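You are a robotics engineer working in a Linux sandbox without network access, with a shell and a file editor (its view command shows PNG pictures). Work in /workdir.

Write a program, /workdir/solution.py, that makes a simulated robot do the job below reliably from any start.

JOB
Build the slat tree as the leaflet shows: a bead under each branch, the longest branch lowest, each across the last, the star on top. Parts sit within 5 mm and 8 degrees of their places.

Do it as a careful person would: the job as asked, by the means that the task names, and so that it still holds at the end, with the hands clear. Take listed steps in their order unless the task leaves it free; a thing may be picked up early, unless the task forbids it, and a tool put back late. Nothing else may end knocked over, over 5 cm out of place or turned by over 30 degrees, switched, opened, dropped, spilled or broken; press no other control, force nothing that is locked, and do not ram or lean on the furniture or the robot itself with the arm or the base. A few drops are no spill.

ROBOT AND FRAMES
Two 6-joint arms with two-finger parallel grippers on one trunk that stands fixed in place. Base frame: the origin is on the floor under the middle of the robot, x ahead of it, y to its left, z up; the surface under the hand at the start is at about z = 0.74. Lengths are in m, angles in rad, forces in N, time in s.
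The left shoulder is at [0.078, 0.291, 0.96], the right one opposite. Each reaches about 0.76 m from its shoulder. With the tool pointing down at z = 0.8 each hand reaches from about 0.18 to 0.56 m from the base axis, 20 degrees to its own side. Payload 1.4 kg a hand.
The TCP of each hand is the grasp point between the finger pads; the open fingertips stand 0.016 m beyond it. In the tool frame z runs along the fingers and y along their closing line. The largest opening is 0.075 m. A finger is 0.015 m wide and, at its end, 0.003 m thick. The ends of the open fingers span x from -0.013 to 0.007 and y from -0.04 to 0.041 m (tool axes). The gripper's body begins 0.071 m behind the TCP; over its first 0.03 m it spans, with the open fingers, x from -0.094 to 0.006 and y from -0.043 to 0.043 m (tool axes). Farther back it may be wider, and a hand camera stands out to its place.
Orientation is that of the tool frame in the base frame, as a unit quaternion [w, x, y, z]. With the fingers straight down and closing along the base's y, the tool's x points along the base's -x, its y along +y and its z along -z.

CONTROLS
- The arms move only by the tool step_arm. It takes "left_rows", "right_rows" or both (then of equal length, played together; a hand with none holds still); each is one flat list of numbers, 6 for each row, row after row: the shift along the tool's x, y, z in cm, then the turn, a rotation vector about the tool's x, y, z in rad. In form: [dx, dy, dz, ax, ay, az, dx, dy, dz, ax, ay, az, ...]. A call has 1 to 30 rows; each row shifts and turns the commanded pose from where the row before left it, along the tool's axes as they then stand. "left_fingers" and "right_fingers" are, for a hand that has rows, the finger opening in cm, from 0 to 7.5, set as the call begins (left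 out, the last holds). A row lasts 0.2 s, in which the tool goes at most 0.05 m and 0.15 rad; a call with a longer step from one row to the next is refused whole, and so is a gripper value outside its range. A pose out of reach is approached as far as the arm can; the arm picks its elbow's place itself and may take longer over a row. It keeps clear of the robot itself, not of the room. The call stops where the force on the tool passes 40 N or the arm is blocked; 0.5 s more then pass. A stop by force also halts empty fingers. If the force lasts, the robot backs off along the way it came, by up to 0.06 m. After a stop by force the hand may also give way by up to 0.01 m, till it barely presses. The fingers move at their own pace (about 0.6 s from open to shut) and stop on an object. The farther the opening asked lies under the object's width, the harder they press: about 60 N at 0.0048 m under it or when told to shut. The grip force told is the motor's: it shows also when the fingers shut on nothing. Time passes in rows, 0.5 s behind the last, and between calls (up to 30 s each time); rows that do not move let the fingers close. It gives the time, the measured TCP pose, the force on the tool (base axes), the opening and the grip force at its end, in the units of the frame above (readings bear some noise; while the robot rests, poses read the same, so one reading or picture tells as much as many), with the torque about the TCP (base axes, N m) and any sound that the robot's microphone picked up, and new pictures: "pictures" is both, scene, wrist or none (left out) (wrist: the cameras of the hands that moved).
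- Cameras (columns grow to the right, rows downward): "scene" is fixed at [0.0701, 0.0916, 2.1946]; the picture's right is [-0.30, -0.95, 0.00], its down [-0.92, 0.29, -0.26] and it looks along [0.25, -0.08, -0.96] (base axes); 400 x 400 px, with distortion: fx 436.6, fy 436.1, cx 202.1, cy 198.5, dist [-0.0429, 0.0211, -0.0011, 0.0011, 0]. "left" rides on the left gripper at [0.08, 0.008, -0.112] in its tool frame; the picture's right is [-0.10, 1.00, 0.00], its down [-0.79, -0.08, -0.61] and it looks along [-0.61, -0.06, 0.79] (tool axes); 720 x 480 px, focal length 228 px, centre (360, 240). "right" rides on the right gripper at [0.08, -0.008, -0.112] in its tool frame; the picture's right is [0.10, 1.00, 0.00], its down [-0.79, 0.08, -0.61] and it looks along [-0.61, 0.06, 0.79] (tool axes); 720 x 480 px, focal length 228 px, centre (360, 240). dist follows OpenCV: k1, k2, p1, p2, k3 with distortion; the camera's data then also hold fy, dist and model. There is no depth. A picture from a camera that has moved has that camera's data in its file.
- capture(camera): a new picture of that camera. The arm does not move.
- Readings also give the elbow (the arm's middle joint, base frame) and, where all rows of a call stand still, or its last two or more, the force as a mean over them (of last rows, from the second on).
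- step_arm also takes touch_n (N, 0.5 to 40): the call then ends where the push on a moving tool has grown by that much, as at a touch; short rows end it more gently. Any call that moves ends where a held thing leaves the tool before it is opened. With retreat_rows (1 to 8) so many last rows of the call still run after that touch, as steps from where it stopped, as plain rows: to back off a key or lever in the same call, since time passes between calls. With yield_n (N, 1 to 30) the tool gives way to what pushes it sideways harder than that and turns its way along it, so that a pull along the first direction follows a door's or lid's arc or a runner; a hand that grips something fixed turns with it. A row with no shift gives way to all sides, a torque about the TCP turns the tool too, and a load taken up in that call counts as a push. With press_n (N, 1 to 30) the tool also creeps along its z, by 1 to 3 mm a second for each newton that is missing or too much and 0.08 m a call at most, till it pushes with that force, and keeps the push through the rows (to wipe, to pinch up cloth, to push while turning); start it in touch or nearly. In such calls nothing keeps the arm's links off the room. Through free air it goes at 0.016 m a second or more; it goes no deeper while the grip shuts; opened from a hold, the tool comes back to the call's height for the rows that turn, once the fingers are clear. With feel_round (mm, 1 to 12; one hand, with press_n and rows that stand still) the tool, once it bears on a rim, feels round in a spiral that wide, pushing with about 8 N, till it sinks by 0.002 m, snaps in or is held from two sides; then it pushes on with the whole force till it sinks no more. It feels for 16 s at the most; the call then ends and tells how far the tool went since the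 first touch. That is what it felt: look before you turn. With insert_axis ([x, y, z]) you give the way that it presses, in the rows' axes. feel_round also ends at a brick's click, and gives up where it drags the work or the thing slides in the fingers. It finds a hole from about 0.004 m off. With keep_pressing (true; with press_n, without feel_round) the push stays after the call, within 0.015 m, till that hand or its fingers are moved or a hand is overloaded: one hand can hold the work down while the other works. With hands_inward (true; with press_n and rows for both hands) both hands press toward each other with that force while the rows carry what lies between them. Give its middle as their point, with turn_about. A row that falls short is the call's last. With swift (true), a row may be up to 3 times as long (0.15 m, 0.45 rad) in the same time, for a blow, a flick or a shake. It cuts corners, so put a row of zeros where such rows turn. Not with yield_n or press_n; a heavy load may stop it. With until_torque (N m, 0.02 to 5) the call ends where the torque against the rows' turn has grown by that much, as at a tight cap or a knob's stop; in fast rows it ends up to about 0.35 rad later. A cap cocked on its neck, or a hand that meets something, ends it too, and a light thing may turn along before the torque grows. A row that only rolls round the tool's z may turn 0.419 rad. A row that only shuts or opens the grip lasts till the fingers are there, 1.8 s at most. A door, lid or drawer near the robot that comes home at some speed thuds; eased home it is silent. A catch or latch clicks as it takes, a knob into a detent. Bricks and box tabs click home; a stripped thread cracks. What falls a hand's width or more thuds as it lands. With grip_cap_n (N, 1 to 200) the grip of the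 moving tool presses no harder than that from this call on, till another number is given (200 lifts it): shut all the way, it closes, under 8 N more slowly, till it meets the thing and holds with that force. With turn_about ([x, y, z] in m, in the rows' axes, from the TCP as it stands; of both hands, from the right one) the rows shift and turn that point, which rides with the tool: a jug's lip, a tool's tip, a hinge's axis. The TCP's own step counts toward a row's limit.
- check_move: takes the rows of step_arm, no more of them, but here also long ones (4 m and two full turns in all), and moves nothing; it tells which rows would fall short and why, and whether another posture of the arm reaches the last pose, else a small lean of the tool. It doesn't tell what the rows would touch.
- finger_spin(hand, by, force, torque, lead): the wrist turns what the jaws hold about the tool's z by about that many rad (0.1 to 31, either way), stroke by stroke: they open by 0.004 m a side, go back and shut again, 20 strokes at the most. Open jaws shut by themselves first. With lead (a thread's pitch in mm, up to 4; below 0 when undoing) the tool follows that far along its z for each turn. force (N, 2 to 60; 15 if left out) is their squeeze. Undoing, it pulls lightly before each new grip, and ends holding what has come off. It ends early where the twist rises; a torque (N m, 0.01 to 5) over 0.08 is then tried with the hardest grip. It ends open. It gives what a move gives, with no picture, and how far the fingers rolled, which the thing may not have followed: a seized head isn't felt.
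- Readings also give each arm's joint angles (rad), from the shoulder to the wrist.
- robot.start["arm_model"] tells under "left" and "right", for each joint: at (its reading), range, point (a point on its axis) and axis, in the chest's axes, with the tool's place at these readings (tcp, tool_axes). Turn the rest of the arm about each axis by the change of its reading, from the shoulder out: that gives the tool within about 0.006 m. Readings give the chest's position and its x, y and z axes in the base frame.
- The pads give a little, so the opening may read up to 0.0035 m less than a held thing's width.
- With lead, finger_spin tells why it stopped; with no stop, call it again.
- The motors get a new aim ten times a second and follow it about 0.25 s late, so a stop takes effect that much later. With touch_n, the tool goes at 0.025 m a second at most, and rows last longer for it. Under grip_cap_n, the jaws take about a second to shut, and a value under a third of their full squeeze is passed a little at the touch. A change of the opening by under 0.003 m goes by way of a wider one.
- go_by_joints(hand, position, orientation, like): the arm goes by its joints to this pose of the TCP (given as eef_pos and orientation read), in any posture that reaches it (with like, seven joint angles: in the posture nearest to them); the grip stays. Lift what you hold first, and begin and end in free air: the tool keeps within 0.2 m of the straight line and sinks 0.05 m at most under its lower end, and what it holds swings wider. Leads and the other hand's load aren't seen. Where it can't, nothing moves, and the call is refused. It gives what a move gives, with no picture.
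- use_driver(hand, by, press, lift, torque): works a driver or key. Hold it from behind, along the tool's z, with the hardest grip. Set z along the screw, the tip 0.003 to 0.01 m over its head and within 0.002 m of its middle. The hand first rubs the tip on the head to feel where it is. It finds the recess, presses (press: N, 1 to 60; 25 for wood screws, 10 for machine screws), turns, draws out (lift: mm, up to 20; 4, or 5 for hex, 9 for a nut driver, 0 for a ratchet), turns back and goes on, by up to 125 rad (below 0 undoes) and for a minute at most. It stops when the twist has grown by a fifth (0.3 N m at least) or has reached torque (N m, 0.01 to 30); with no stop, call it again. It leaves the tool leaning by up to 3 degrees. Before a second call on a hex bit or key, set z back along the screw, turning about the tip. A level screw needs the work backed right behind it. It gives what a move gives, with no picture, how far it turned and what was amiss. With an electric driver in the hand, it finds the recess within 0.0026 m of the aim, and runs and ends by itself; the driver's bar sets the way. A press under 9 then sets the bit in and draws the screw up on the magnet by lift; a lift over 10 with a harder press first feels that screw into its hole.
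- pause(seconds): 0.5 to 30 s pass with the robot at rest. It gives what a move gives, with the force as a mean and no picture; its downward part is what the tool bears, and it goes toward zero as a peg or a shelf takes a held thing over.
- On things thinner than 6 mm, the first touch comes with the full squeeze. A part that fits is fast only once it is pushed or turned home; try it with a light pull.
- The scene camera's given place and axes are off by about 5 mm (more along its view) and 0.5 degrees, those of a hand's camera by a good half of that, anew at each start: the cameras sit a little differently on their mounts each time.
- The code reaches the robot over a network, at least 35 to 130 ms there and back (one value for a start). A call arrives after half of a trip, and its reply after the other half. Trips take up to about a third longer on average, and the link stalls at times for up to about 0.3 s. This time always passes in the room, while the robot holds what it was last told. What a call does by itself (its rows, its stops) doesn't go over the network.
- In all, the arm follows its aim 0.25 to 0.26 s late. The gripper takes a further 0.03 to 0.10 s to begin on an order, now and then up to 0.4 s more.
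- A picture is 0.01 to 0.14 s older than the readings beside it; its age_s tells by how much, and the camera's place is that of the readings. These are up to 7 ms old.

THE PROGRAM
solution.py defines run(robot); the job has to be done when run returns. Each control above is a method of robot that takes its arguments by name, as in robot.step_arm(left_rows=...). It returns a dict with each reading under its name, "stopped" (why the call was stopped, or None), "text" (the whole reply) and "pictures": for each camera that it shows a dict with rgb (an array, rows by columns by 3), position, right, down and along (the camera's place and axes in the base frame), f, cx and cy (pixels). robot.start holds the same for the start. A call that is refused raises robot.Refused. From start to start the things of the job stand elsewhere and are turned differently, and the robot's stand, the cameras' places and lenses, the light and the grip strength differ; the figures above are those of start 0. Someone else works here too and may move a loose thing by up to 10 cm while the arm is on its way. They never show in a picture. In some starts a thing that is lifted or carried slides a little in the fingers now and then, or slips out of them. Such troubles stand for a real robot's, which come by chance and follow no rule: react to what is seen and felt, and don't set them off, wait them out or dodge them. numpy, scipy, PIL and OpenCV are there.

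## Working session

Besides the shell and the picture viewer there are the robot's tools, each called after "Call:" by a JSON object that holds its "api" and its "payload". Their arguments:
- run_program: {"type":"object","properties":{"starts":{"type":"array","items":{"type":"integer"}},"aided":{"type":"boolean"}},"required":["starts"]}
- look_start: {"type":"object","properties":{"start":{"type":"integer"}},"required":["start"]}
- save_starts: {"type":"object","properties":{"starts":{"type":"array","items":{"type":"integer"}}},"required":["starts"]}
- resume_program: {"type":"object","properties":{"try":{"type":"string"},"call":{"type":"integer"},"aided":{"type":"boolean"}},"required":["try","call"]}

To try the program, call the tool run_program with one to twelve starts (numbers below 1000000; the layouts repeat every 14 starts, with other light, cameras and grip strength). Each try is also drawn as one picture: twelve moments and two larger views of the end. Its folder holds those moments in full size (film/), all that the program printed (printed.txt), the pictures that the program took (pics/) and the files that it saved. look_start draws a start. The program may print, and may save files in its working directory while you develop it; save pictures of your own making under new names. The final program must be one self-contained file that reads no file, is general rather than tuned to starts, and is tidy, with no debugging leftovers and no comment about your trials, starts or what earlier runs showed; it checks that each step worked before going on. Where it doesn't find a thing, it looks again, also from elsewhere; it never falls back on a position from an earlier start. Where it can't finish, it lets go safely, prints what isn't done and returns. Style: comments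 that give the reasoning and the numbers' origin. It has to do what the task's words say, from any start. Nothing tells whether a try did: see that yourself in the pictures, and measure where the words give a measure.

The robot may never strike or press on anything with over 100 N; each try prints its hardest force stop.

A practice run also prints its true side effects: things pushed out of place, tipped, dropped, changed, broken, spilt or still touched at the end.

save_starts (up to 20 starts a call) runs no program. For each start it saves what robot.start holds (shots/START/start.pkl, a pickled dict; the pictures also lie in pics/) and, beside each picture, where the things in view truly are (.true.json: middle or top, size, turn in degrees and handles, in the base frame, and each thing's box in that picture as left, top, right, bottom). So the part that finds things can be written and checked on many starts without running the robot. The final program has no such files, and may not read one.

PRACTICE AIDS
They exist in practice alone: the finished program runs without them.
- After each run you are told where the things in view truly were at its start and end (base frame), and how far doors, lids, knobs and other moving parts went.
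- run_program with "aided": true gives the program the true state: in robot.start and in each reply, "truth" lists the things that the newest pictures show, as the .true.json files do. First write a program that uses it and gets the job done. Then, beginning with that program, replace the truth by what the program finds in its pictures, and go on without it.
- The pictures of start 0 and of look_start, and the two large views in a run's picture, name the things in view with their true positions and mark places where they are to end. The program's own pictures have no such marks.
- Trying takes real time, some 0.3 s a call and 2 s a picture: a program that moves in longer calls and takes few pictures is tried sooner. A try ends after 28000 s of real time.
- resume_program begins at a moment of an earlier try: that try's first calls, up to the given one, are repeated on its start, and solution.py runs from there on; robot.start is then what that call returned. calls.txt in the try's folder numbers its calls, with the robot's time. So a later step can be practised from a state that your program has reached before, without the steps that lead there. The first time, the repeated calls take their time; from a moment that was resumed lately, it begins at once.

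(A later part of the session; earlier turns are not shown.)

```bash
cd /workdir && cat dev/fault.py && cut -c1-200 runs/023_start10/log.txt | head -120
```

```text
# ---- dev only: injected faults
_take,_mount=Builder.take,Builder.mount
_cnt={}
_rng=np.random.default_rng(1)
DROPS={('trunk',1):0,('trunk',2):0.03,('bead',1):0.08,('48 mm branch',1):0.08,('star',1):0,('star',2):0.04}
MOVES={1,4}
SHORT=True
def _ftake(s,plan):
    _take(s,plan);n=plan.part.shape.name;_cnt[n]=_cnt.get(n,0)+1;arm=plan.grip.arm
    if (n,_cnt[n]) in DROPS:
        h=DROPS[n,_cnt[n]]
        with suppress(Mishap):
            if h:s.glide(arm,raised(arm.tool,h)@pose(rot_z(.3)@rot_y(.1 if n=='trunk' else .3)))
        LOG('FAULT drop',n);s.grip(arm,arm.width+.012)
        if n=='star':s.glide(arm,backed(arm.tool,.05))
        s.grip(arm,SHUT)
def _fmount(s,plan,seat):
    if len(s.tree) in MOVES:
        MOVES.discard(len(s.tree));st=s.tree[0];T=st.T;_rng=np.random.default_rng(len(REC.log))
        for _ in range(30):
            st.expect(shifted(T@pose(rot_z(_rng.uniform(-.35,.35))),rot_z(_rng.uniform(0,6.28))[:,0]*_rng.uniform(.04,.1)))
            seat=s.seat();p=plan_mount(s,plan.part,plan.part.T,seat,plan.grip)
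            if p:LOG('FAULT move',(st.T-T)[:2,3]*1e3,(yaw_of(st.T)-yaw_of(T))/DEG);plan=p;break
        else:st.expect(T);seat=s.seat();plan=plan_mount(s,plan.part,plan.part.T,seat,plan.grip)
    return _mount(s,plan,seat)
Builder.take,Builder.mount=_ftake,_fmount
if SHORT:   # short tree: trunk, bead, 48 mm branch, star at the tip
    _seat,_step=Builder.seat,Builder.step
    KIT[3],KIT[15]=KIT[15],KIT[3];KIT[4],KIT[16]=KIT[16],KIT[4]
    def _fseat(s):
        if len(s.tree)!=4:return _seat(s)
        foot=STAND_DEPTH-TRUNK_LENGTH/2+7*.028
        return Seat(s.tree[1],STAR,foot+STAR.height/2,TRUNK_LENGTH/2-foot,[0])
    def _fstep(s):
        if len(s.tree)==5:raise RuntimeError('short tree done')
        return _step(s)
    Builder.seat,Builder.step=_fseat,_fstep
[26 20s] stand before 89.2291
[26 20s] stand stand 0.00/0 d[-0.7  2.3  0. ] tilt 0.0/0 yaw 90.6/-2 z0.758
[26 20s] take trunk right 36.0 1.2056
[29 20s] before trunk 0.83/188 d[1.2 0.6 0.3] tilt 90.0/90 yaw 0.1/-90 z0.749
[30 20s] settle [ 0.27 -0.97 -0.14] [-1.   0.9  3.4]
[31 20s] width 0.0088 0.01
[32 20s] FAULT drop trunk
[35 20s] MISHAP the trunk has slipped out
[38 21s] search 
[41 21s] sighted trunk 0.9565 True [ 529.3  -201.33  748.64] -179.2409 [-1.  0.  0.]
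[41 21s] search 
[41 21s] take trunk right 36.0 1.2011
[45 22s] before trunk 0.87/189 d[ 2.2  0.9 -0.5] tilt 90.0/90 yaw -179.2/-90 z0.749
[46 22s] settle [ 0.16 -0.83 -0.77] [-1.3  0.7  3.8]
[47 22s] width 0.0088 0.01
[49 22s] FAULT drop trunk
[50 22s] HEARD thud
[52 22s] MISHAP the trunk has slipped out
[55 22s] sighted trunk 0.9477 True [ 511.03 -193.65  748.19] 168.3421 [-1.  0.  0.]
[55 22s] search 
[55 22s] take trunk right 0.0 2.601
[58 22s] before trunk 0.94/225 d[ 0.4  0.9 -0.8] tilt 90.0/90 yaw 168.3/-102 z0.749
[59 22s] settle [ 0.34  0.02 -1.1 ] [-5.9 -1.9  2.3]
[60 22s] width 0.0091 0.01
[62 22s] held trunk 0.97/174 d[-0.1  0.9  0.1] tilt 89.6/90 yaw -28.2/-102 z0.79
[62 22s] in hand 1 [0.   0.08 0.13] [-0.   -0.75  0.1 ]
[62 22s] mount trunk 1.2412
[62 22s] FAULT move [51.73 -2.68] 2.4096
[66 22s] tree stand 0.04/315 d[51.3  2.4  0.5] tilt 0.0/0 yaw 93.0/-2 z0.758 | trunk 0.91/310 d[-0.9 -0.3 -0.5] tilt 1.1/1 yaw 93.1/3 z0.915
[67 23s] tree stand 0.15/347 d[  3.1 -19.3  -0.1] tilt 0.0/0 yaw 73.0/-2 z0.758
[69 23s] tree stand 0.66/281 d[-1.5  1.7  0.7] tilt 0.0/0 yaw 92.8/-2 z0.758
[69 23s] MISHAP the stand is no longer where it was
[70 23s] held trunk 0.87/177 d[-0.7  0.6 -1. ] tilt 1.2/1 yaw 93.1/3 z0.915
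[70 23s] in hand 1 [ 0.   -0.19 -0.07] [-0.   -2.15  0.3 ]
[73 23s] stand before 92.8335
[73 23s] stand stand 0.00/0 d[-1.9  0.6  0. ] tilt 0.0/0 yaw 88.5/-2 z0.758
[73 23s] mount trunk 1.0359
[77 24s] tree stand 0.66/226 d[0.6 1.7 0.7] tilt 0.0/0 yaw 88.4/-2 z0.758 | trunk 0.80/267 d[ 0.  -0.4  0.1] tilt 1.9/2 yaw -1.6/-91 z0.914
[77 24s] off 0.02 [-7.35 -2.3  -1.06] [-0.65  1.84 -0.05] [-0.1 -1.3  2.8]
[79 24s] tree stand 0.67/223 d[1.  1.6 0.8] tilt 0.0/0 yaw 88.5/-2 z0.758 | trunk 0.75/260 d[-0.6 -0.5 -2.9] tilt 0.8/1 yaw -1.7/-92 z0.9
[79 24s] off 0.007 [-2.61 -1.32 -5.16] [-0.68  0.49 -0.19] [-2.7 -4.1  3.6]
[81 24s] tree stand 0.68/227 d[1.1 2.2 0.7] tilt 0.1/0 yaw 88.5/-2 z0.758 | trunk 0.79/267 d[-0.3 -0.   0.2] tilt 0.2/0 yaw -1.9/-92 z0.906
[81 24s] off 0.007 [ 1.67 -1.68  4.04] [-0.24  0.01 -0.35] [-0.3 -1.  -1.5]
[83 24s] tree stand 0.65/222 d[1.1 1.9 0.7] tilt 0.1/0 yaw 88.7/-2 z0.758 | trunk 0.80/265 d[-0.4  0.1 -2.3] tilt 0.2/0 yaw -1.4/-91 z0.902
[83 24s] off 0.007 [ 0.89  2.22 -2.5 ] [-0.06 -0.17 -0.07] [-1.8 -2.7  4.1]
[85 24s] tree stand 0.66/226 d[1.1 2.3 0.8] tilt 0.0/0 yaw 88.7/-2 z0.758 | trunk 0.78/265 d[ 0.  -0.  -0.5] tilt 0.0/0 yaw -1.2/-91 z0.903
[85 24s] off 0.007 [ 0.01 -0.31  0.29] [-0.02  0.03  0.15] [ 1.2  3.7 -4.3]
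[87 24s] tree stand 0.67/220 d[0.5 2.3 0.4] tilt 0.0/0 yaw 88.7/-2 z0.758 | trunk 0.85/256 d[-0.  -0.9  0.3] tilt 0.5/0 yaw -2.1/-92 z0.89
[87 24s] off -0.012 [ 0.31 -1.73  7.33] [ 0.21 -0.39 -0.74] [-1.3 -0.8  6.6]
[88 24s] MISHAP the trunk did not go on
[89 24s] held trunk 0.78/174 d[0.1 0.6 0.4] tilt 0.7/0 yaw -1.6/-91 z0.914
[89 24s] in hand 1 [-0.    0.08  1.4 ] [-0.01 -0.74  0.17]
[93 25s] stand before 88.6546
[93 25s] stand stand 0.00/0 d[1.3 2.5 0. ] tilt 0.0/0 yaw 93.1/-2 z0.758
[93 25s] mount trunk 1.1792
[96 25s] tree stand 0.66/315 d[-3.1  2.1  0.6] tilt 0.0/0 yaw 92.7/-2 z0.758 | trunk 0.89/307 d[-0.4  0.3 -1. ] tilt 1.3/1 yaw 93.0/3 z0.915
[96 25s] off 0.02 [ 4.28 -4.45 -1.05] [-1.25  0.22  0.24] [0.  0.4 3.1]
[98 25s] tree stand 0.68/313 d[-3.3  2.2  0.7] tilt 0.0/0 yaw 92.4/-2 z0.758 | trunk 0.88/322 d[-1.   0.1 -1. ] tilt 0.2/0 yaw 93.0/3 z0.901
[98 25s] off 0.007 [-1.04 -0.24 -2.1 ] [-0.05  0.21  0.59] [-1.2 -0.7  4. ]
[100 25s] tree stand 0.67/298 d[-2.9  2.1  0.4] tilt 0.0/0 yaw 92.4/-2 z0.758 | trunk 0.88/316 d[-1.1 -0.4 -1.9] tilt 0.7/0 yaw 93.4/3 z0.893
[100 25s] off -0.012 [0.27 0.42 8.17] [-0.04 -0.74  0.98] [-0.7 -2.2  8.2]
[101 25s] MISHAP the trunk did not go on
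[102 25s] held trunk 0.85/168 d[ 0.1  0.9 -1.7] tilt 0.9/1 yaw 92.5/2 z0.913
[102 25s] in hand 1 [ 0.7  -0.02  1.41] [ 0.   -0.84 -0.16]
[106 26s] stand before 92.44
[106 26s] stand stand 0.00/0 d[-1.5 -1.9  0. ] tilt 0.0/0 yaw 89.9/-2 z0.758
[106 26s] mount trunk 2.4272
[110 26s] tree stand 0.66/227 d[0.4 1.8 0.5] tilt 0.0/0 yaw 89.9/-2 z0.758 | trunk 0.85/265 d[0.2 0.4 0.7] tilt 0.7/1 yaw -0.2/-90 z0.915
[110 26s] off 0.02 [-4.63 -5.05  0.74] [-0.34  0.67 -0.11] [-0.1 -1.9  2.3]
[112 26s] tree stand 0.68/224 d[0.4 2.1 0.7] tilt 0.0/0 yaw 90.0/-2 z0.758 | trunk 0.84/261 d[-0.   0.2 -2.7] tilt 0.2/0 yaw 0.0/-90 z0.9
[112 26s] off 0.007 [-0.43 -1.29 -4.88] [-0.19  0.01  0.02] [-2.9 -4.1  3.7]
[114 27s] tree stand 0.68/227 d[0.4 1.8 0.7] tilt 0.0/0 yaw 89.9/-2 z0.758 | trunk 0.78/262 d[-0.2  0.4 -1.9] tilt 0.1/0 yaw -0.1/-90 z0.904
[114 27s] off 0.007 [ 0.62  0.76 -0.1 ] [ 0.1  -0.09 -0.09] [-0.5 -0.2 -4.9]
[116 27s] tree stand 0.67/216 d[0.4 1.5 0.4] tilt 0.0/0 yaw 89.9/-2 z0.758 | trunk 0.81/253 d[-0.1 -0.7 -0.9] tilt 0.9/1 yaw -0.6/-91 z0.891
[116 27s] off -0.012 [1.39 0.41 7.26] [ 0.27 -0.84 -0.55] [-1.2 -1.2  6.1]
[117 27s] MISHAP the trunk did not go on
[118 27s] held trunk 0.81/168 d[ 0.2 -0.4 -0.8] tilt 0.7/0 yaw -0.4/-90 z0.916
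[118 27s] in hand 1 [0.01 0.06 1.07] [ 0.   -0.6   0.13]
[122 27s] stand before 89.9495
[122 27s] stand stand 0.00/0 d[0.4 1.7 0. ] tilt 0.0/0 yaw 92.2/-2 z0.758
[122 28s] MISHAP there is no place to put the trunk down
[123 28s] held trunk 0.93/170 d[-1.   1.6 -0.8] tilt 76.1/76 yaw 1.1/-90 z0.967
[123 28s] in hand 1 [-0.95 -0.03 -0.41] [0.   0.61 0.11]
[125 28s] stand before 92.1999
[125 28s] stand stand 0.00/0 d[0.5 1.6 0. ] tilt 0.0/0 yaw 87.3/-2 z0.758
[125 28s] MISHAP there is no place to put the trunk down
[126 28s] held trunk 0.93/171 d[-0.3  1.6 -0.3] tilt 76.3/76 yaw 1.2/-90 z0.967
[126 28s] in hand 1 [-0.76  0.01 -0.05] [-0.    0.23 -0.02]
[128 28s] stand before 87.2596
[128 28s] stand stand 0.00/0 d[-2.2  0.4  0. ] tilt 0.0/0 yaw 88.6/-2 z0.758
[128 29s] MISHAP there is no place to put the trunk down
[129 29s] held trunk 0.93/171 d[ 0.5  1.6 -0.1] tilt 76.3/76 yaw 1.3/-90 z0.967
[129 29s] in hand 1 [-0.63  0.01  0.09] [ 0.    0.15 -0.  ]
[131 29s] stand before 88.6126
[131 29s] stand stand 0.00/0 d[-2.2  0.6  0. ] tilt 0.0/0 yaw 91.0/-2 z0.758
[131 29s] MISHAP there is no place to put the trunk down
[132 30s] held trunk 0.95/173 d[ 0.9  1.4 -0.3] tilt 76.5/76 yaw 1.3/-90 z0.967
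[132 30s] in hand 1 [-0.54  0.02  0.15] [-0.    0.14 -0.01]
[134 30s] stand before 90.995
[134 30s] stand stand 0.00/0 d[-2.3 -0.2  0. ] tilt 0.0/0 yaw 176.0/-2 z0.758
[134 30s] MISHAP there is no place to put the trunk down
[135 30s] held trunk 0.92/175 d[ 1.4  1.4 -0.3] tilt 76.5/76 yaw 1.3/-90 z0.967
[135 30s] in hand 1 [-0.47  0.01  0.26] [0. 0. 0.]
[137 30s] stand before 175.9723
[137 30s] stand stand 0.00/0 d[-2.2  1.   0. ] tilt 0.0/0 yaw -92.2/-2 z0.758
[137 31s] MISHAP there is no place to put the trunk down
[138 31s] held trunk 0.94/176 d[ 1.9  1.4 -0.2] tilt 76.6/76 yaw 1.3/-90 z0.967
[138 31s] in hand 1 [-0.51  0.02  0.15] [-0.    0.12 -0.01]
[140 31s] stand before -92.2381
[140 31s] stand stand 0.00/0 d[-2.3  0.3  0. ] tilt 0.0/0 yaw -92.1/-2 z0.758
[140 31s] MISHAP there is no place to put the trunk down
[141 31s] held trunk 0.94/177 d[ 2.3  1.5 -1.2] tilt 76.6/76 yaw 1.3/-90 z0.968
[141 31s] in hand 1 [-0.48  0.01  0.16] [-0.    0.04 -0.  ]
[143 32s] stand before -92.065
[143 32s] stand stand 0.00/0 d[-2.4  0.3  0. ] tilt 0.0/0 yaw -90.3/-2 z0.758
[143 32s] MISHAP there is no place to put the trunk down
[144 32s] held trunk 0.94/178 d[ 2.7  1.5 -1.3] tilt 76.6/76 yaw 1.3/-90 z0.968
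[144 32s] in hand 1 [-0.39  0.01  0.24] [-0.    0.02 -0.  ]
[146 32s] stand before -90.3488
[146 32s] stand stand 0.00/0 d[-2.1  0.7  0. ] tilt 0.0/0 yaw -91.0/-2 z0.758
```

```bash
cd /workdir && cat src/e_scene.py && cat src/b_parts.py
```

```text
# ---------------------------------------------------------------- the table

def wall(a, b, thickness, height):
    return Solid(*(box((x - thickness / 2, x + thickness / 2), (y - thickness / 2, y + thickness / 2), (0, height))
                   for x, y, _ in (a, b)))


def ring(corners):
    return list(zip(corners, np.roll(corners, -1, axis=0)))


def dotted(corners, count):
    return np.vstack([np.linspace(a, b, count, endpoint=False) for a, b in ring(corners)]).round(5)


def tray_corners(grow, z):
    return np.c_[np.add(TRAY_HALF, grow) * [[1, 1], [-1, 1], [-1, -1], [1, -1]], [z] * 4]


# A tray's rim is 4 mm thick, and its place is known to 1 mm. It shows edges from its inner
# foot to its outer top; 5 mm beyond these, the tray's floor and the table are plain.
TRAY = Shape("tray", [wall(a, b, 0.006, TRAY_RIM) for a, b in ring(tray_corners(0, 0))])
TRAY_EDGES, TRAY_PLAIN = (np.vstack([dotted(tray_corners(*line), 12) for line in lines])
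                          for lines in (((-0.0055, 0.004), (0.001, 0.014)), ((-0.0105, 0.004), (0.006, 0.016))))
# The leaflet's board is 0.42 m wide and 0.265 m high and leans back on an easel.
BOARD_CORNERS = np.array([[0, 0.21, 0], [0.153, 0.21, 0.265], [0.153, -0.21, 0.265], [0, -0.21, 0]])
BOARD = Shape("leaflet", [Solid(BOARD_CORNERS, BOARD_CORNERS * [0, 1, 0] + [0.193, 0, 0])])
CELL = 0.003  # of the plan views
PLAN = np.dstack(np.meshgrid(np.arange(0.05, 1.05, CELL), np.arange(-0.8, 0.8, CELL)))


class EdgeMap:
    """Finds the grey fixtures: only where their edges truly are do all pictures have edges."""

    def __init__(self, views):
        self.edges = {}
        for view in views:
            light = np.log(cv2.GaussianBlur(view.maps[..., 0], (0, 0), 1.0) + 10)
            self.edges[view] = np.where(view.cover(view.robot(), 3), np.nan, ramp(np.hypot(*np.gradient(light)), 0.015, 0.08))

    def at(self, points):
        """The pictures' mean edge strength at a table of points; nearer views count more."""
        total, weights = 0, 3.0
        for view, edges in self.edges.items():
            values = cv2.remap(edges, np.float32(view.project(points)), None, cv2.INTER_LINEAR, borderValue=math.nan)
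            weight = np.isfinite(values) / (((points - view.eye) ** 2).sum(2) + 0.05)
            total, weights = total + weight * np.nan_to_num(values), weights + weight
        return np.float32(total / weights)

    def sharpen(self, tray):
        """A tray's best pose within 9 mm and 1.5 degrees of this one."""
        poses = [tray @ pose(rot_z(turn * DEG / 2), [x / 1000, y / 1000, 0])
                 for x, y, turn in product(range(-9, 10), range(-9, 10), range(-3, 4))]
        edges, plain = (self.at(np.array([apply(T, points) for T in poses])) for points in (TRAY_EDGES, TRAY_PLAIN))
        return poses[(edges - plain).mean(1).argmax()]

    def find(self, points, yaws, count):
        """The best poses on the table for points on a thing's edges."""
        pad, (rows, columns) = 100, PLAN.shape[:2]
        levels = {z: np.pad(self.at(np.insert(PLAN, 2, TABLE_Z + z, axis=2)), pad) for z in set(points[:, 2])}
        best, best_yaw = np.zeros((rows, columns)), np.zeros((rows, columns))
        for yaw in yaws:
            cells = pad + np.round(points @ rot_z(yaw).T / CELL).astype(int)
            score = sum(levels[z][j:j + rows, i:i + columns] for (i, j, _), z in zip(cells, points[:, 2])) / len(points)
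            best_yaw[score > best] = yaw
            best = np.maximum(best, score)
        found = []
        while len(found) < count and best.max() > 0.3:
            at = np.unravel_index(best.argmax(), best.shape)
            found.append(pose(rot_z(best_yaw[at]), [*PLAN[at], TABLE_Z]))
            best[np.linalg.norm(PLAN - PLAN[at], axis=2) < 0.26] = 0
        return found


def seek_tree(views, tree):
    """The stand's pose, within 12 cm and 20 degrees of the last, that puts the tree's parts on their colours."""
    def scores(turn):
        move, total = stand @ pose(rot_z(turn)) @ inv(stand), 0
        for view, part in product(views, tree):
            dots = part.shape.dots
            points = apply(move @ part.T, 0.85 * dots[::1 + len(dots) // 40]) + shifts[:, None]
            colours = cv2.remap(view.maps, np.float32(view.project(points)), None, cv2.INTER_LINEAR)
            total = total + likeness(part.shape.kind, colours).mean(1)
        return total

    stand, turns = tree[0].T, np.arange(-20, 21, 10) * DEG
    shifts = box(np.arange(-0.12, 0.12, 0.003), np.arange(-0.12, 0.12, 0.003), [0])
    table = np.array([scores(turn) - 0.1 * abs(turn) for turn in turns])
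    turn, shift = np.unravel_index(table.argmax(), table.shape)
    return shifted(stand @ pose(rot_z(turns[turn])), shifts[shift])


class Scene:
    """What is known of the things on the table."""

    def __init__(self):
        self.parts, self.trays, self.fixtures, self.area = [], [], [], None
        self.lost_at = []  # places where parts went out of sight

    @property
    def things(self):
        return self.parts + self.fixtures

    def all(self, shape):
        return [part for part in self.parts if part.shape is shape]

    def missing(self):
        return [shape for shape in dict.fromkeys(KIT) if len(self.all(shape)) < KIT.count(shape)]

    def chart(self, views, arms):
        """Find the things and both arms' errors together, from views in many postures."""
        for reach in (10, 5, 3, 2):
            fingers = [trace_fingers(view, reach) for view in views[:6]]
            fit(fingers, arms + views)
        # At first, two views may show a thing 10 cm apart. So the things that can't be mixed
        # up come first, and the beads last, when the arms are nearly calibrated.
        self.gather(views, arms, fingers, [STAND, TRUNK, STAR], 0.15)
        self.gather(views, arms, fingers, [STAND, TRUNK, STAR] + BRANCHES, 0.06)
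        for part in self.gather(views, arms, fingers, KIT, 0.02):
            self.admit(part, views)
        for reach in (3, 2):
            self.refine(views, arms, fingers, reach, 0.003)
        edges = EdgeMap(views)
        self.trays = edges.find(TRAY_EDGES, np.arange(-90, 90) * DEG, 2)
        self.refine(views, arms, fingers, 2, 0.0004)
        self.trays = [edges.sharpen(T) for T in self.trays]
        self.fixtures = [Part(TRAY, T) for T in self.trays]
        self.fixtures += [Part(BOARD, T) for T in edges.find(dotted(BOARD_CORNERS, 6), np.arange(-60, 61) * DEG, 1)]
        self.area = hull_of(np.vstack([apply(thing.T, thing.shape.corners)[:, :2] for thing in self.things]))
        self.fixtures.append(Part(CHEST, np.eye(4)))

    def gather(self, views, arms, fingers, shapes, gate):
        """Take sightings within a gate for one part, and fit the arms to that; gives the best borne out parts first."""
        spots = {}
        for score, new, view in sorted(((*seen, view) for view in views for seen in sightings(view, shapes)),
                                       key=lambda sighting: -sighting[0]):
            pixel = view.project(new.T[:3, 3])
            near = [p for p in spots if p.shape is new.shape and norm(p.xy - new.xy) < gate]
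            part = min(near, key=lambda p: norm(p.xy - new.xy)) if near else self.lay(new).loosen(0.1, 0, 0.003)
            spots.setdefault(part, []).append((score, view, np.array([pixel, pixel])))
        for noise in (15, 6, 2.5, 1):
            marks = [(score, Marks(view, part, np.zeros((2, 3)), pixels, np.eye(2), noise))
                     for part, seen in spots.items() for score, view, pixels in seen]
            fit(fingers + [m for _, m in marks], arms + views + list(spots))
        return sorted(spots, key=lambda part: -sum((score - 0.5) * m.hits().sum() for score, m in marks if m.thing is part))

    def best_turn(self, part, views):
        """Fit a loose part, stand and star from several turns; gives how well its outline and its hole agree."""
        results, T = [], part.T
        for turn in np.arange(0, part.shape.period - 0.01, 22.5 * DEG) if part.shape in (STAND, STAR) else [0]:
            part.expect(pose(rot_z(turn) @ T[:3, :3], T[:3, 3])).loosen(0.005, 0.3, 0.003)
            marks = match(views, [part], self.things, [part], (4, 3, 2, 2))
            hole = [m for m in marks if m.kind == "dark"]
            results.append((agreement(marks, part)[0] * borne_out(marks, part), agreement(hole, part)[0], part.T))
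        score, hole, T = max(results, key=lambda result: result[0] + result[1])
        part.expect(T)
        return score, hole

    def admit(self, part, views):
        """Add a part if the kit lacks it and the views bear it out."""
        if part.shape in self.missing() and all(norm(p.T[:3, 3] - part.T[:3, 3]) > 0.02 for p in self.parts):
            score, hole = self.best_turn(part, views)
            if score > 0.5 and (hole > 0.5 or part.shape is not BEAD):  # a ball is no bead
                self.parts.append(part)

    def notice(self, view, tree):
        """Forget loose parts that are plainly gone from a view, and add missing ones that it shows."""
        for part in [p for p in self.parts if p not in tree and not p.parent and norm(p.T[:3, 3] - view.eye) < 0.4]:
            score, size = agreement(trace(view, part, self.things, 3), part)
            if score < 0.08 and size > 15:
                LOG('GONE', part.shape.name, part.xy, score, size)
                self.parts.remove(part)
        for score, part in sorted(sightings(view, self.missing(), self.parts, True), key=lambda sighting: -sighting[0]):
            if self.on_table(part.xy, -0.15):
                self.admit(self.lay(part), [view])
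                LOG('sighted', part.shape.name, score, part in self.parts, part.T[:3, 3] * 1e3, yaw_of(part.T) / DEG, part.T[2, :3])

    def refine(self, views, arms, fingers, reach, rise):
        marks = [m for view in views for part in self.parts for m in trace(view, part, self.things, reach)]
        fit(fingers + marks, arms + views + [self.lay(part).loosen(0.02, 0.3, rise) for part in self.parts], 4)

    def on_table(self, xy, margin=0.02):
        """Between the things that lay there at first, there surely is table."""
        return cv2.pointPolygonTest(self.area, tuple(map(float, xy)), True) > margin

    def floor(self, xy, shape):
        """The height of what a part of this shape lies on at this place."""
        for stand in self.all(STAND):
            if shape is not STAND and norm(xy - stand.xy) < STAND_RADIUS:
                return stand.T[2, 3] + STAND_HEIGHT / 2
        if not self.trays:
            return TABLE_Z + TRAY_FLOOR / 2
        on_tray = any((abs(apply(inv(tray), np.r_[xy, 0])[:2]) < TRAY_HALF).all() for tray in self.trays)
        return TABLE_Z + TRAY_FLOOR * on_tray

    def lay(self, part):
        """Put a part's pose level on the floor, in the way of lying that is nearest to it."""
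        R = part.T[:3, :3]
        rest = min(range(len(part.shape.rests)), key=lambda k: norm(R[2] - part.shape.rests[k][0][2]))
        yaw = yaw_of(R @ part.shape.rests[rest][0].T)
        return part.expect(lying(part.shape, rest, yaw, part.xy, self.floor(part.xy, part.shape)))


# ---------------------------------------------------------------- the kit
# All sizes are the kit's own, in m, measured in close pictures of its parts.

TABLE_Z = 0.74
TRAY_HALF, TRAY_FLOOR, TRAY_RIM = (0.153, 0.133), 0.004, 0.014
STAND_RADIUS, STAND_HEIGHT, STAND_DEPTH = 0.0625, 0.036, 0.028
TRUNK_LENGTH, TRUNK_WIDTH = 0.237, 0.010
BEAD_WIDTH, BEAD_HEIGHT = 0.027, 0.016
BRANCH_WIDTH, BRANCH_HEIGHT, BRANCH_POINT = 0.024, 0.012, 0.011
BRANCH_LENGTHS = (0.180, 0.158, 0.136, 0.114, 0.092, 0.070, 0.048)
STAR_HEIGHT, STAR_WIDTH, STAR_DEPTH = 0.062, 0.014, 0.013


class Shape:
    """A part's form about its middle, z up as in the finished tree.

    rims: level rings on its top, as (corners, colour inside). rests: the ways in
    which it can lie, as (turn, height of the middle), the usual one first.
    period: the turn about z after which it looks the same.
    """

    def __init__(self, kind, solids, width=0.0, height=0.0, rests=(), period=0.0, rims=(), length=0.0):
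        self.kind, self.solids, self.width, self.height = kind, solids, width, height
        self.rests, self.period, self.rims, self.length = rests, period, rims, length
        self.corners = np.vstack([s.corners for s in solids])
        self.dots = np.vstack([s.dots for s in solids])
        self.name = f"{length * 1000:.0f} mm branch" if kind == "branch" else kind

    def pieces(self, T):
        return [(solid, T) for solid in self.solids]

    @cached_property
    def core(self):
        """The shape less 3 mm all round: free even where the part is measured to lie against something."""
        return Shape(self.kind, [Solid(self.corners * (1 - 0.003 / abs(self.corners).max(0)))])


def square(side, z):
    return box((-side / 2, side / 2), (-side / 2, side / 2), [z])


def branch_shape(length):
    x, y, z = length / 2, BRANCH_WIDTH / 2, BRANCH_HEIGHT / 2
    slat = Solid(box((-x, x), [0], (-z, z)), box((BRANCH_POINT - x, x - BRANCH_POINT), (-y, y), (-z, z)))
    return Shape("branch", [slat], BRANCH_WIDTH, BRANCH_HEIGHT, [(np.eye(3), z), (rot_x(90 * DEG), y)],
                 math.pi, [(square(0.0105, z), "dark")], length)


def star_solids():
    """Five points (radii 29 and 14 mm, 33 mm up) on a round socket (24 mm wide, 18 mm high)."""
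    foot = -STAR_HEIGHT / 2
    kite = np.array([[r * math.sin(a), y, r * math.cos(a)] for y in (-STAR_WIDTH / 2, STAR_WIDTH / 2)
                     for r, a in ((0.029, 0), (0.014, 36 * DEG), (0.014, -36 * DEG), (0, 0))])
    points = [Solid(kite @ rot_y(72 * DEG * k) + (foot + 0.033) * UP) for k in range(5)]
    return points + [Solid(circle(0.012, foot), circle(0.012, foot + 0.018))]


STAND = Shape("stand", [Solid(*(circle(STAND_RADIUS, z * STAND_HEIGHT) for z in (-0.5, 0.5)))],
              2 * STAND_RADIUS, STAND_HEIGHT, [(np.eye(3), STAND_HEIGHT / 2)], math.pi / 2,
              [(circle(0.0603, STAND_HEIGHT / 2, 48), "light"), (square(0.0105, STAND_HEIGHT / 2 - 0.001), "dark")])
# Both ends of the trunk taper to half its width over their last 4 mm.
TRUNK = Shape("trunk", [Solid(*(square(side * TRUNK_WIDTH, end * (TRUNK_LENGTH / 2 - back))
                                for end in (-1, 1) for side, back in ((0.5, 0), (1, 0.004))))],
              TRUNK_WIDTH, TRUNK_LENGTH, [(rot_y(90 * DEG), TRUNK_WIDTH / 2)], math.pi / 2)
BEAD = Shape("bead", [Solid(*(circle(math.sqrt(BEAD_WIDTH ** 2 / 4 - z * z), z)
                              for z in np.linspace(-0.5, 0.5, 7) * BEAD_HEIGHT))],
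             BEAD_WIDTH, BEAD_HEIGHT, [(np.eye(3), BEAD_HEIGHT / 2), (rot_x(90 * DEG), BEAD_WIDTH / 2)],
             0.0, [(circle(0.0075, BEAD_HEIGHT / 2), "dark")])
BRANCHES = [branch_shape(length) for length in BRANCH_LENGTHS]
STAR = Shape("star", star_solids(), STAR_WIDTH, STAR_HEIGHT,
             [(np.eye(3), STAR_HEIGHT / 2), (rot_x(96.5 * DEG), 0.0105)], math.pi)
# The leaflet's order: stand, trunk, then a bead and a branch seven times, then the star.
STACK = [shape for branch in BRANCHES for shape in (BEAD, branch)] + [STAR]
KIT = [STAND, TRUNK] + STACK


class Estimate:
    """A pose that a fit may change: a first guess, and how far off it may be (rad, m, own axes).

    With a parent (the hand that holds a part, the trunk that bears it) it rides on that.
    """

    parent = None

    def expect(self, local, spread=np.zeros(6)):
        self.guess, self.spread, self.x = local, np.array(spread, float), np.zeros(6)
        self.update()
        return self

    def update(self):
        self.local = self.guess @ nudge(self.x * self.spread)

    @property
    def T(self):
        return self.parent.T @ self.local if self.parent else self.local

    def levers(self):
        """For each estimate that it depends on, how that one's numbers move it."""
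        return {self: twists(self.T) * self.spread, **(self.parent.levers() if self.parent else {})}


class Part(Estimate):
    def __init__(self, shape, local, parent=None):
        self.shape, self.parent = shape, parent
        self.expect(local)

    def attach(self, parent):
        T, self.parent = self.T, parent
        self.expect(inv(parent.T) @ T if parent else T)

    def loosen(self, shift, turn, rise=0.0, tilt=0.0):
        """Let a fit move it: level shift, turn about the vertical, rise and tilt."""
        vertical = np.arange(3) == abs(self.T[2, :3]).argmax()
        spread = np.r_[np.where(vertical, turn, tilt), np.where(vertical, rise, shift)]
        spread[2] *= self.shape.period > 0
        return self.expect(self.local, spread)

    @property
    def xy(self):
        return self.T[:2, 3]

    def pieces(self):
        return self.shape.pieces(self.T)
```

```bash
cd /workdir && for d in runs/02[0-3]_start*; do echo "== $d"; grep -E "tree stand.*trunk .*z0\.(89|90)[0-9]*$|trunk did not|off -0.012|^.{0,12}stand stand" $d/log.txt | awk '/off -0.012/{print prev; print; n++; if(n>=1) exit} {prev=$0}' | cut -c1-190; done
```

```text
== runs/020_start16
[67 28s] tree stand 0.71/351 d[-0.   1.3  0.2] tilt 0.1/0 yaw 91.6/-90 z0.758 | trunk 0.85/240 d[ 1.8  1.2 -1.2] tilt 0.3/1 yaw 1.6/-89 z0.901
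[69 28s] off -0.012 [ 0.95 -0.03  1.48] [-0.08 -0.63 -0.41] [-0.2  0.2  3.2]
== runs/020_start19
[26 18s] stand stand 0.00/0 d[ 1.8 -0.7  4. ] tilt 0.0/0 yaw 172.5/-7 z0.758
[62 21s] off -0.012 [ 1.33 -0.14  0.86] [-0.62  0.03  0.36] [-0.6  0.3  2.8]
== runs/020_start20
[52 19s] tree stand 0.61/507 d[-0.7  2.   0.9] tilt 0.1/0 yaw 104.0/-167 z0.758 | trunk 0.85/307 d[-0.6  2.8  0.6] tilt 0.5/0 yaw 13.7/-76 z0.901
[54 19s] off -0.012 [-0.13  0.35  2.67] [ 0.31 -0.06 -0.21] [ 0.7 -0.2  3.6]
== runs/020_start22
[44 20s] tree stand 0.74/168 d[0.3 2.2 0.1] tilt 0.0/0 yaw -104.5/-13 z0.758 | trunk 0.92/273 d[ 0.6  1.4 -1.2] tilt 0.0/0 yaw -14.6/-105 z0.901
[46 20s] off -0.012 [ 0.15 -0.69 -0.11] [-0.33  0.04 -0.13] [-3.4 -4.1  4.6]
== runs/021_start14
[45 30s] tree stand 0.58/339 d[ 2.2 -0.8  0.8] tilt 0.2/0 yaw 95.0/-176 z0.758 | trunk 0.82/275 d[ 1.4 -1.9  0.5] tilt 0.2/0 yaw 4.8/-85 z0.902
[47 30s] off -0.012 [-0.53 -1.9   2.99] [ 0.2  -0.93  0.02] [-1.3 -0.1  3.4]
== runs/021_start16
[57 28s] tree stand 0.55/467 d[ 0.6 -1.6  0.9] tilt 0.1/0 yaw -179.6/-90 z0.758 | trunk 0.81/328 d[-0.  -1.4  1.6] tilt 0.5/0 yaw 0.6/-90 z0.902
[59 28s] off -0.012 [-0.58 -0.28 -2.08] [-0.26  0.72  0.09] [-1.4  0.1  2.7]
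== runs/021_start17
[41 29s] tree stand 0.55/677 d[-0.5  1.6  0.5] tilt 0.1/0 yaw 97.4/97 z0.758 | trunk 0.88/284 d[ 0.9  1.5 -0.1] tilt 0.8/1 yaw 7.8/-82 z0.899
[45 30s] off -0.012 [-0.65 -1.41  1.15] [ 0.09 -0.12 -0.07] [-1.8 -3.4  3.8]
== runs/021_start23
[41 24s] tree stand 0.61/324 d[-1.7  1.2  0.6] tilt 0.1/0 yaw 94.5/91 z0.758 | trunk 0.84/339 d[-1.9  0.7  1.1] tilt 0.1/0 yaw 4.6/-85 z0.903
[43 24s] off -0.012 [ 0.37 -0.07 -0.79] [ 0.46 -0.85 -1.04] [1.  0.6 3.7]
== runs/021_start26
[44 28s] tree stand 0.58/314 d[0.7 3.7 0.8] tilt 0.0/0 yaw 119.3/-61 z0.758 | trunk 0.92/334 d[ 0.3 -0.2 -0.2] tilt 0.3/0 yaw 29.6/-60 z0.901
[46 28s] off -0.012 [ 0.01 -2.15 -1.11] [-0.41  0.15 -0.57] [-3.7 -3.9  3.6]
== runs/021_start27
[49 28s] tree stand 0.61/431 d[-1.5  2.2  0.9] tilt 0.1/0 yaw -178.9/-90 z0.758 | trunk 0.84/322 d[-0.6  0.5  1.6] tilt 0.2/0 yaw 0.5/-89 z0.902
[51 28s] off -0.012 [-0.48 -1.27 -0.45] [-0.37  0.38 -0.1 ] [0.2 0.2 4.1]
== runs/022_start1
[26 19s] stand stand 0.00/0 d[0.9 1.7 0. ] tilt 0.0/0 yaw -129.2/-128 z0.758
[66 22s] off -0.012 [ 0.29 -2.34 -0.96] [-0.48  0.03 -0.41] [-0.5  0.   3.3]
== runs/022_start10
[80 22s] tree stand 0.63/468 d[-0.6 -0.1  1.4] tilt 0.1/0 yaw 95.7/-2 z0.758 | trunk 0.88/160 d[1.  0.1 1.3] tilt 0.5/1 yaw 6.5/-83 z0.902
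[82 22s] off -0.012 [1.56 0.03 5.49] [ 0.49  0.71 -0.3 ] [-3.  -0.5  8.9]
== runs/022_start4
== runs/022_start7
[26 18s] stand stand 0.00/0 d[1.3 1.6 0. ] tilt 0.0/0 yaw -168.0/12 z0.758
[67 20s] off -0.012 [ 0.02 -1.08  8.21] [-0.39  0.2   0.16] [-3.2 -2.1  2.3]
== runs/023_start1
[93 26s] tree stand 0.63/447 d[-0.5  0.7  1. ] tilt 0.2/0 yaw 143.3/-128 z0.758 | trunk 0.94/327 d[-0.3  1.6  0.1] tilt 0.7/1 yaw 53.1/-37 z0.89
[93 26s] off -0.012 [0.4  0.68 6.61] [ 0.26 -0.5  -0.26] [-1.3 -2.3  5.4]
== runs/023_start10
[87 24s] tree stand 0.67/220 d[0.5 2.3 0.4] tilt 0.0/0 yaw 88.7/-2 z0.758 | trunk 0.85/256 d[-0.  -0.9  0.3] tilt 0.5/0 yaw -2.1/-92 z0.89
[87 24s] off -0.012 [ 0.31 -1.73  7.33] [ 0.21 -0.39 -0.74] [-1.3 -0.8  6.6]
== runs/023_start4
[95 24s] tree stand 0.60/433 d[0.2 1.4 0.5] tilt 0.0/0 yaw 145.3/144 z0.758 | trunk 0.91/332 d[0.3 0.2 0.9] tilt 0.5/1 yaw 55.5/-35 z0.901
[97 24s] off -0.012 [ 0.17 -1.08  6.47] [ 0.32  0.24 -0.41] [ 0.2 -0.7  3.6]
== runs/023_start7
[86 24s] tree stand 0.72/245 d[0.3 0.3 0.4] tilt 0.0/0 yaw -166.5/12 z0.758 | trunk 0.92/224 d[ 0.1 -1.6  0.1] tilt 0.2/0 yaw 103.0/13 z0.901
[88 24s] off -0.012 [ 0.09 -2.23  1.81] [ 0.06 -0.21  0.22] [ 0.  -1.1  3.4]
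```

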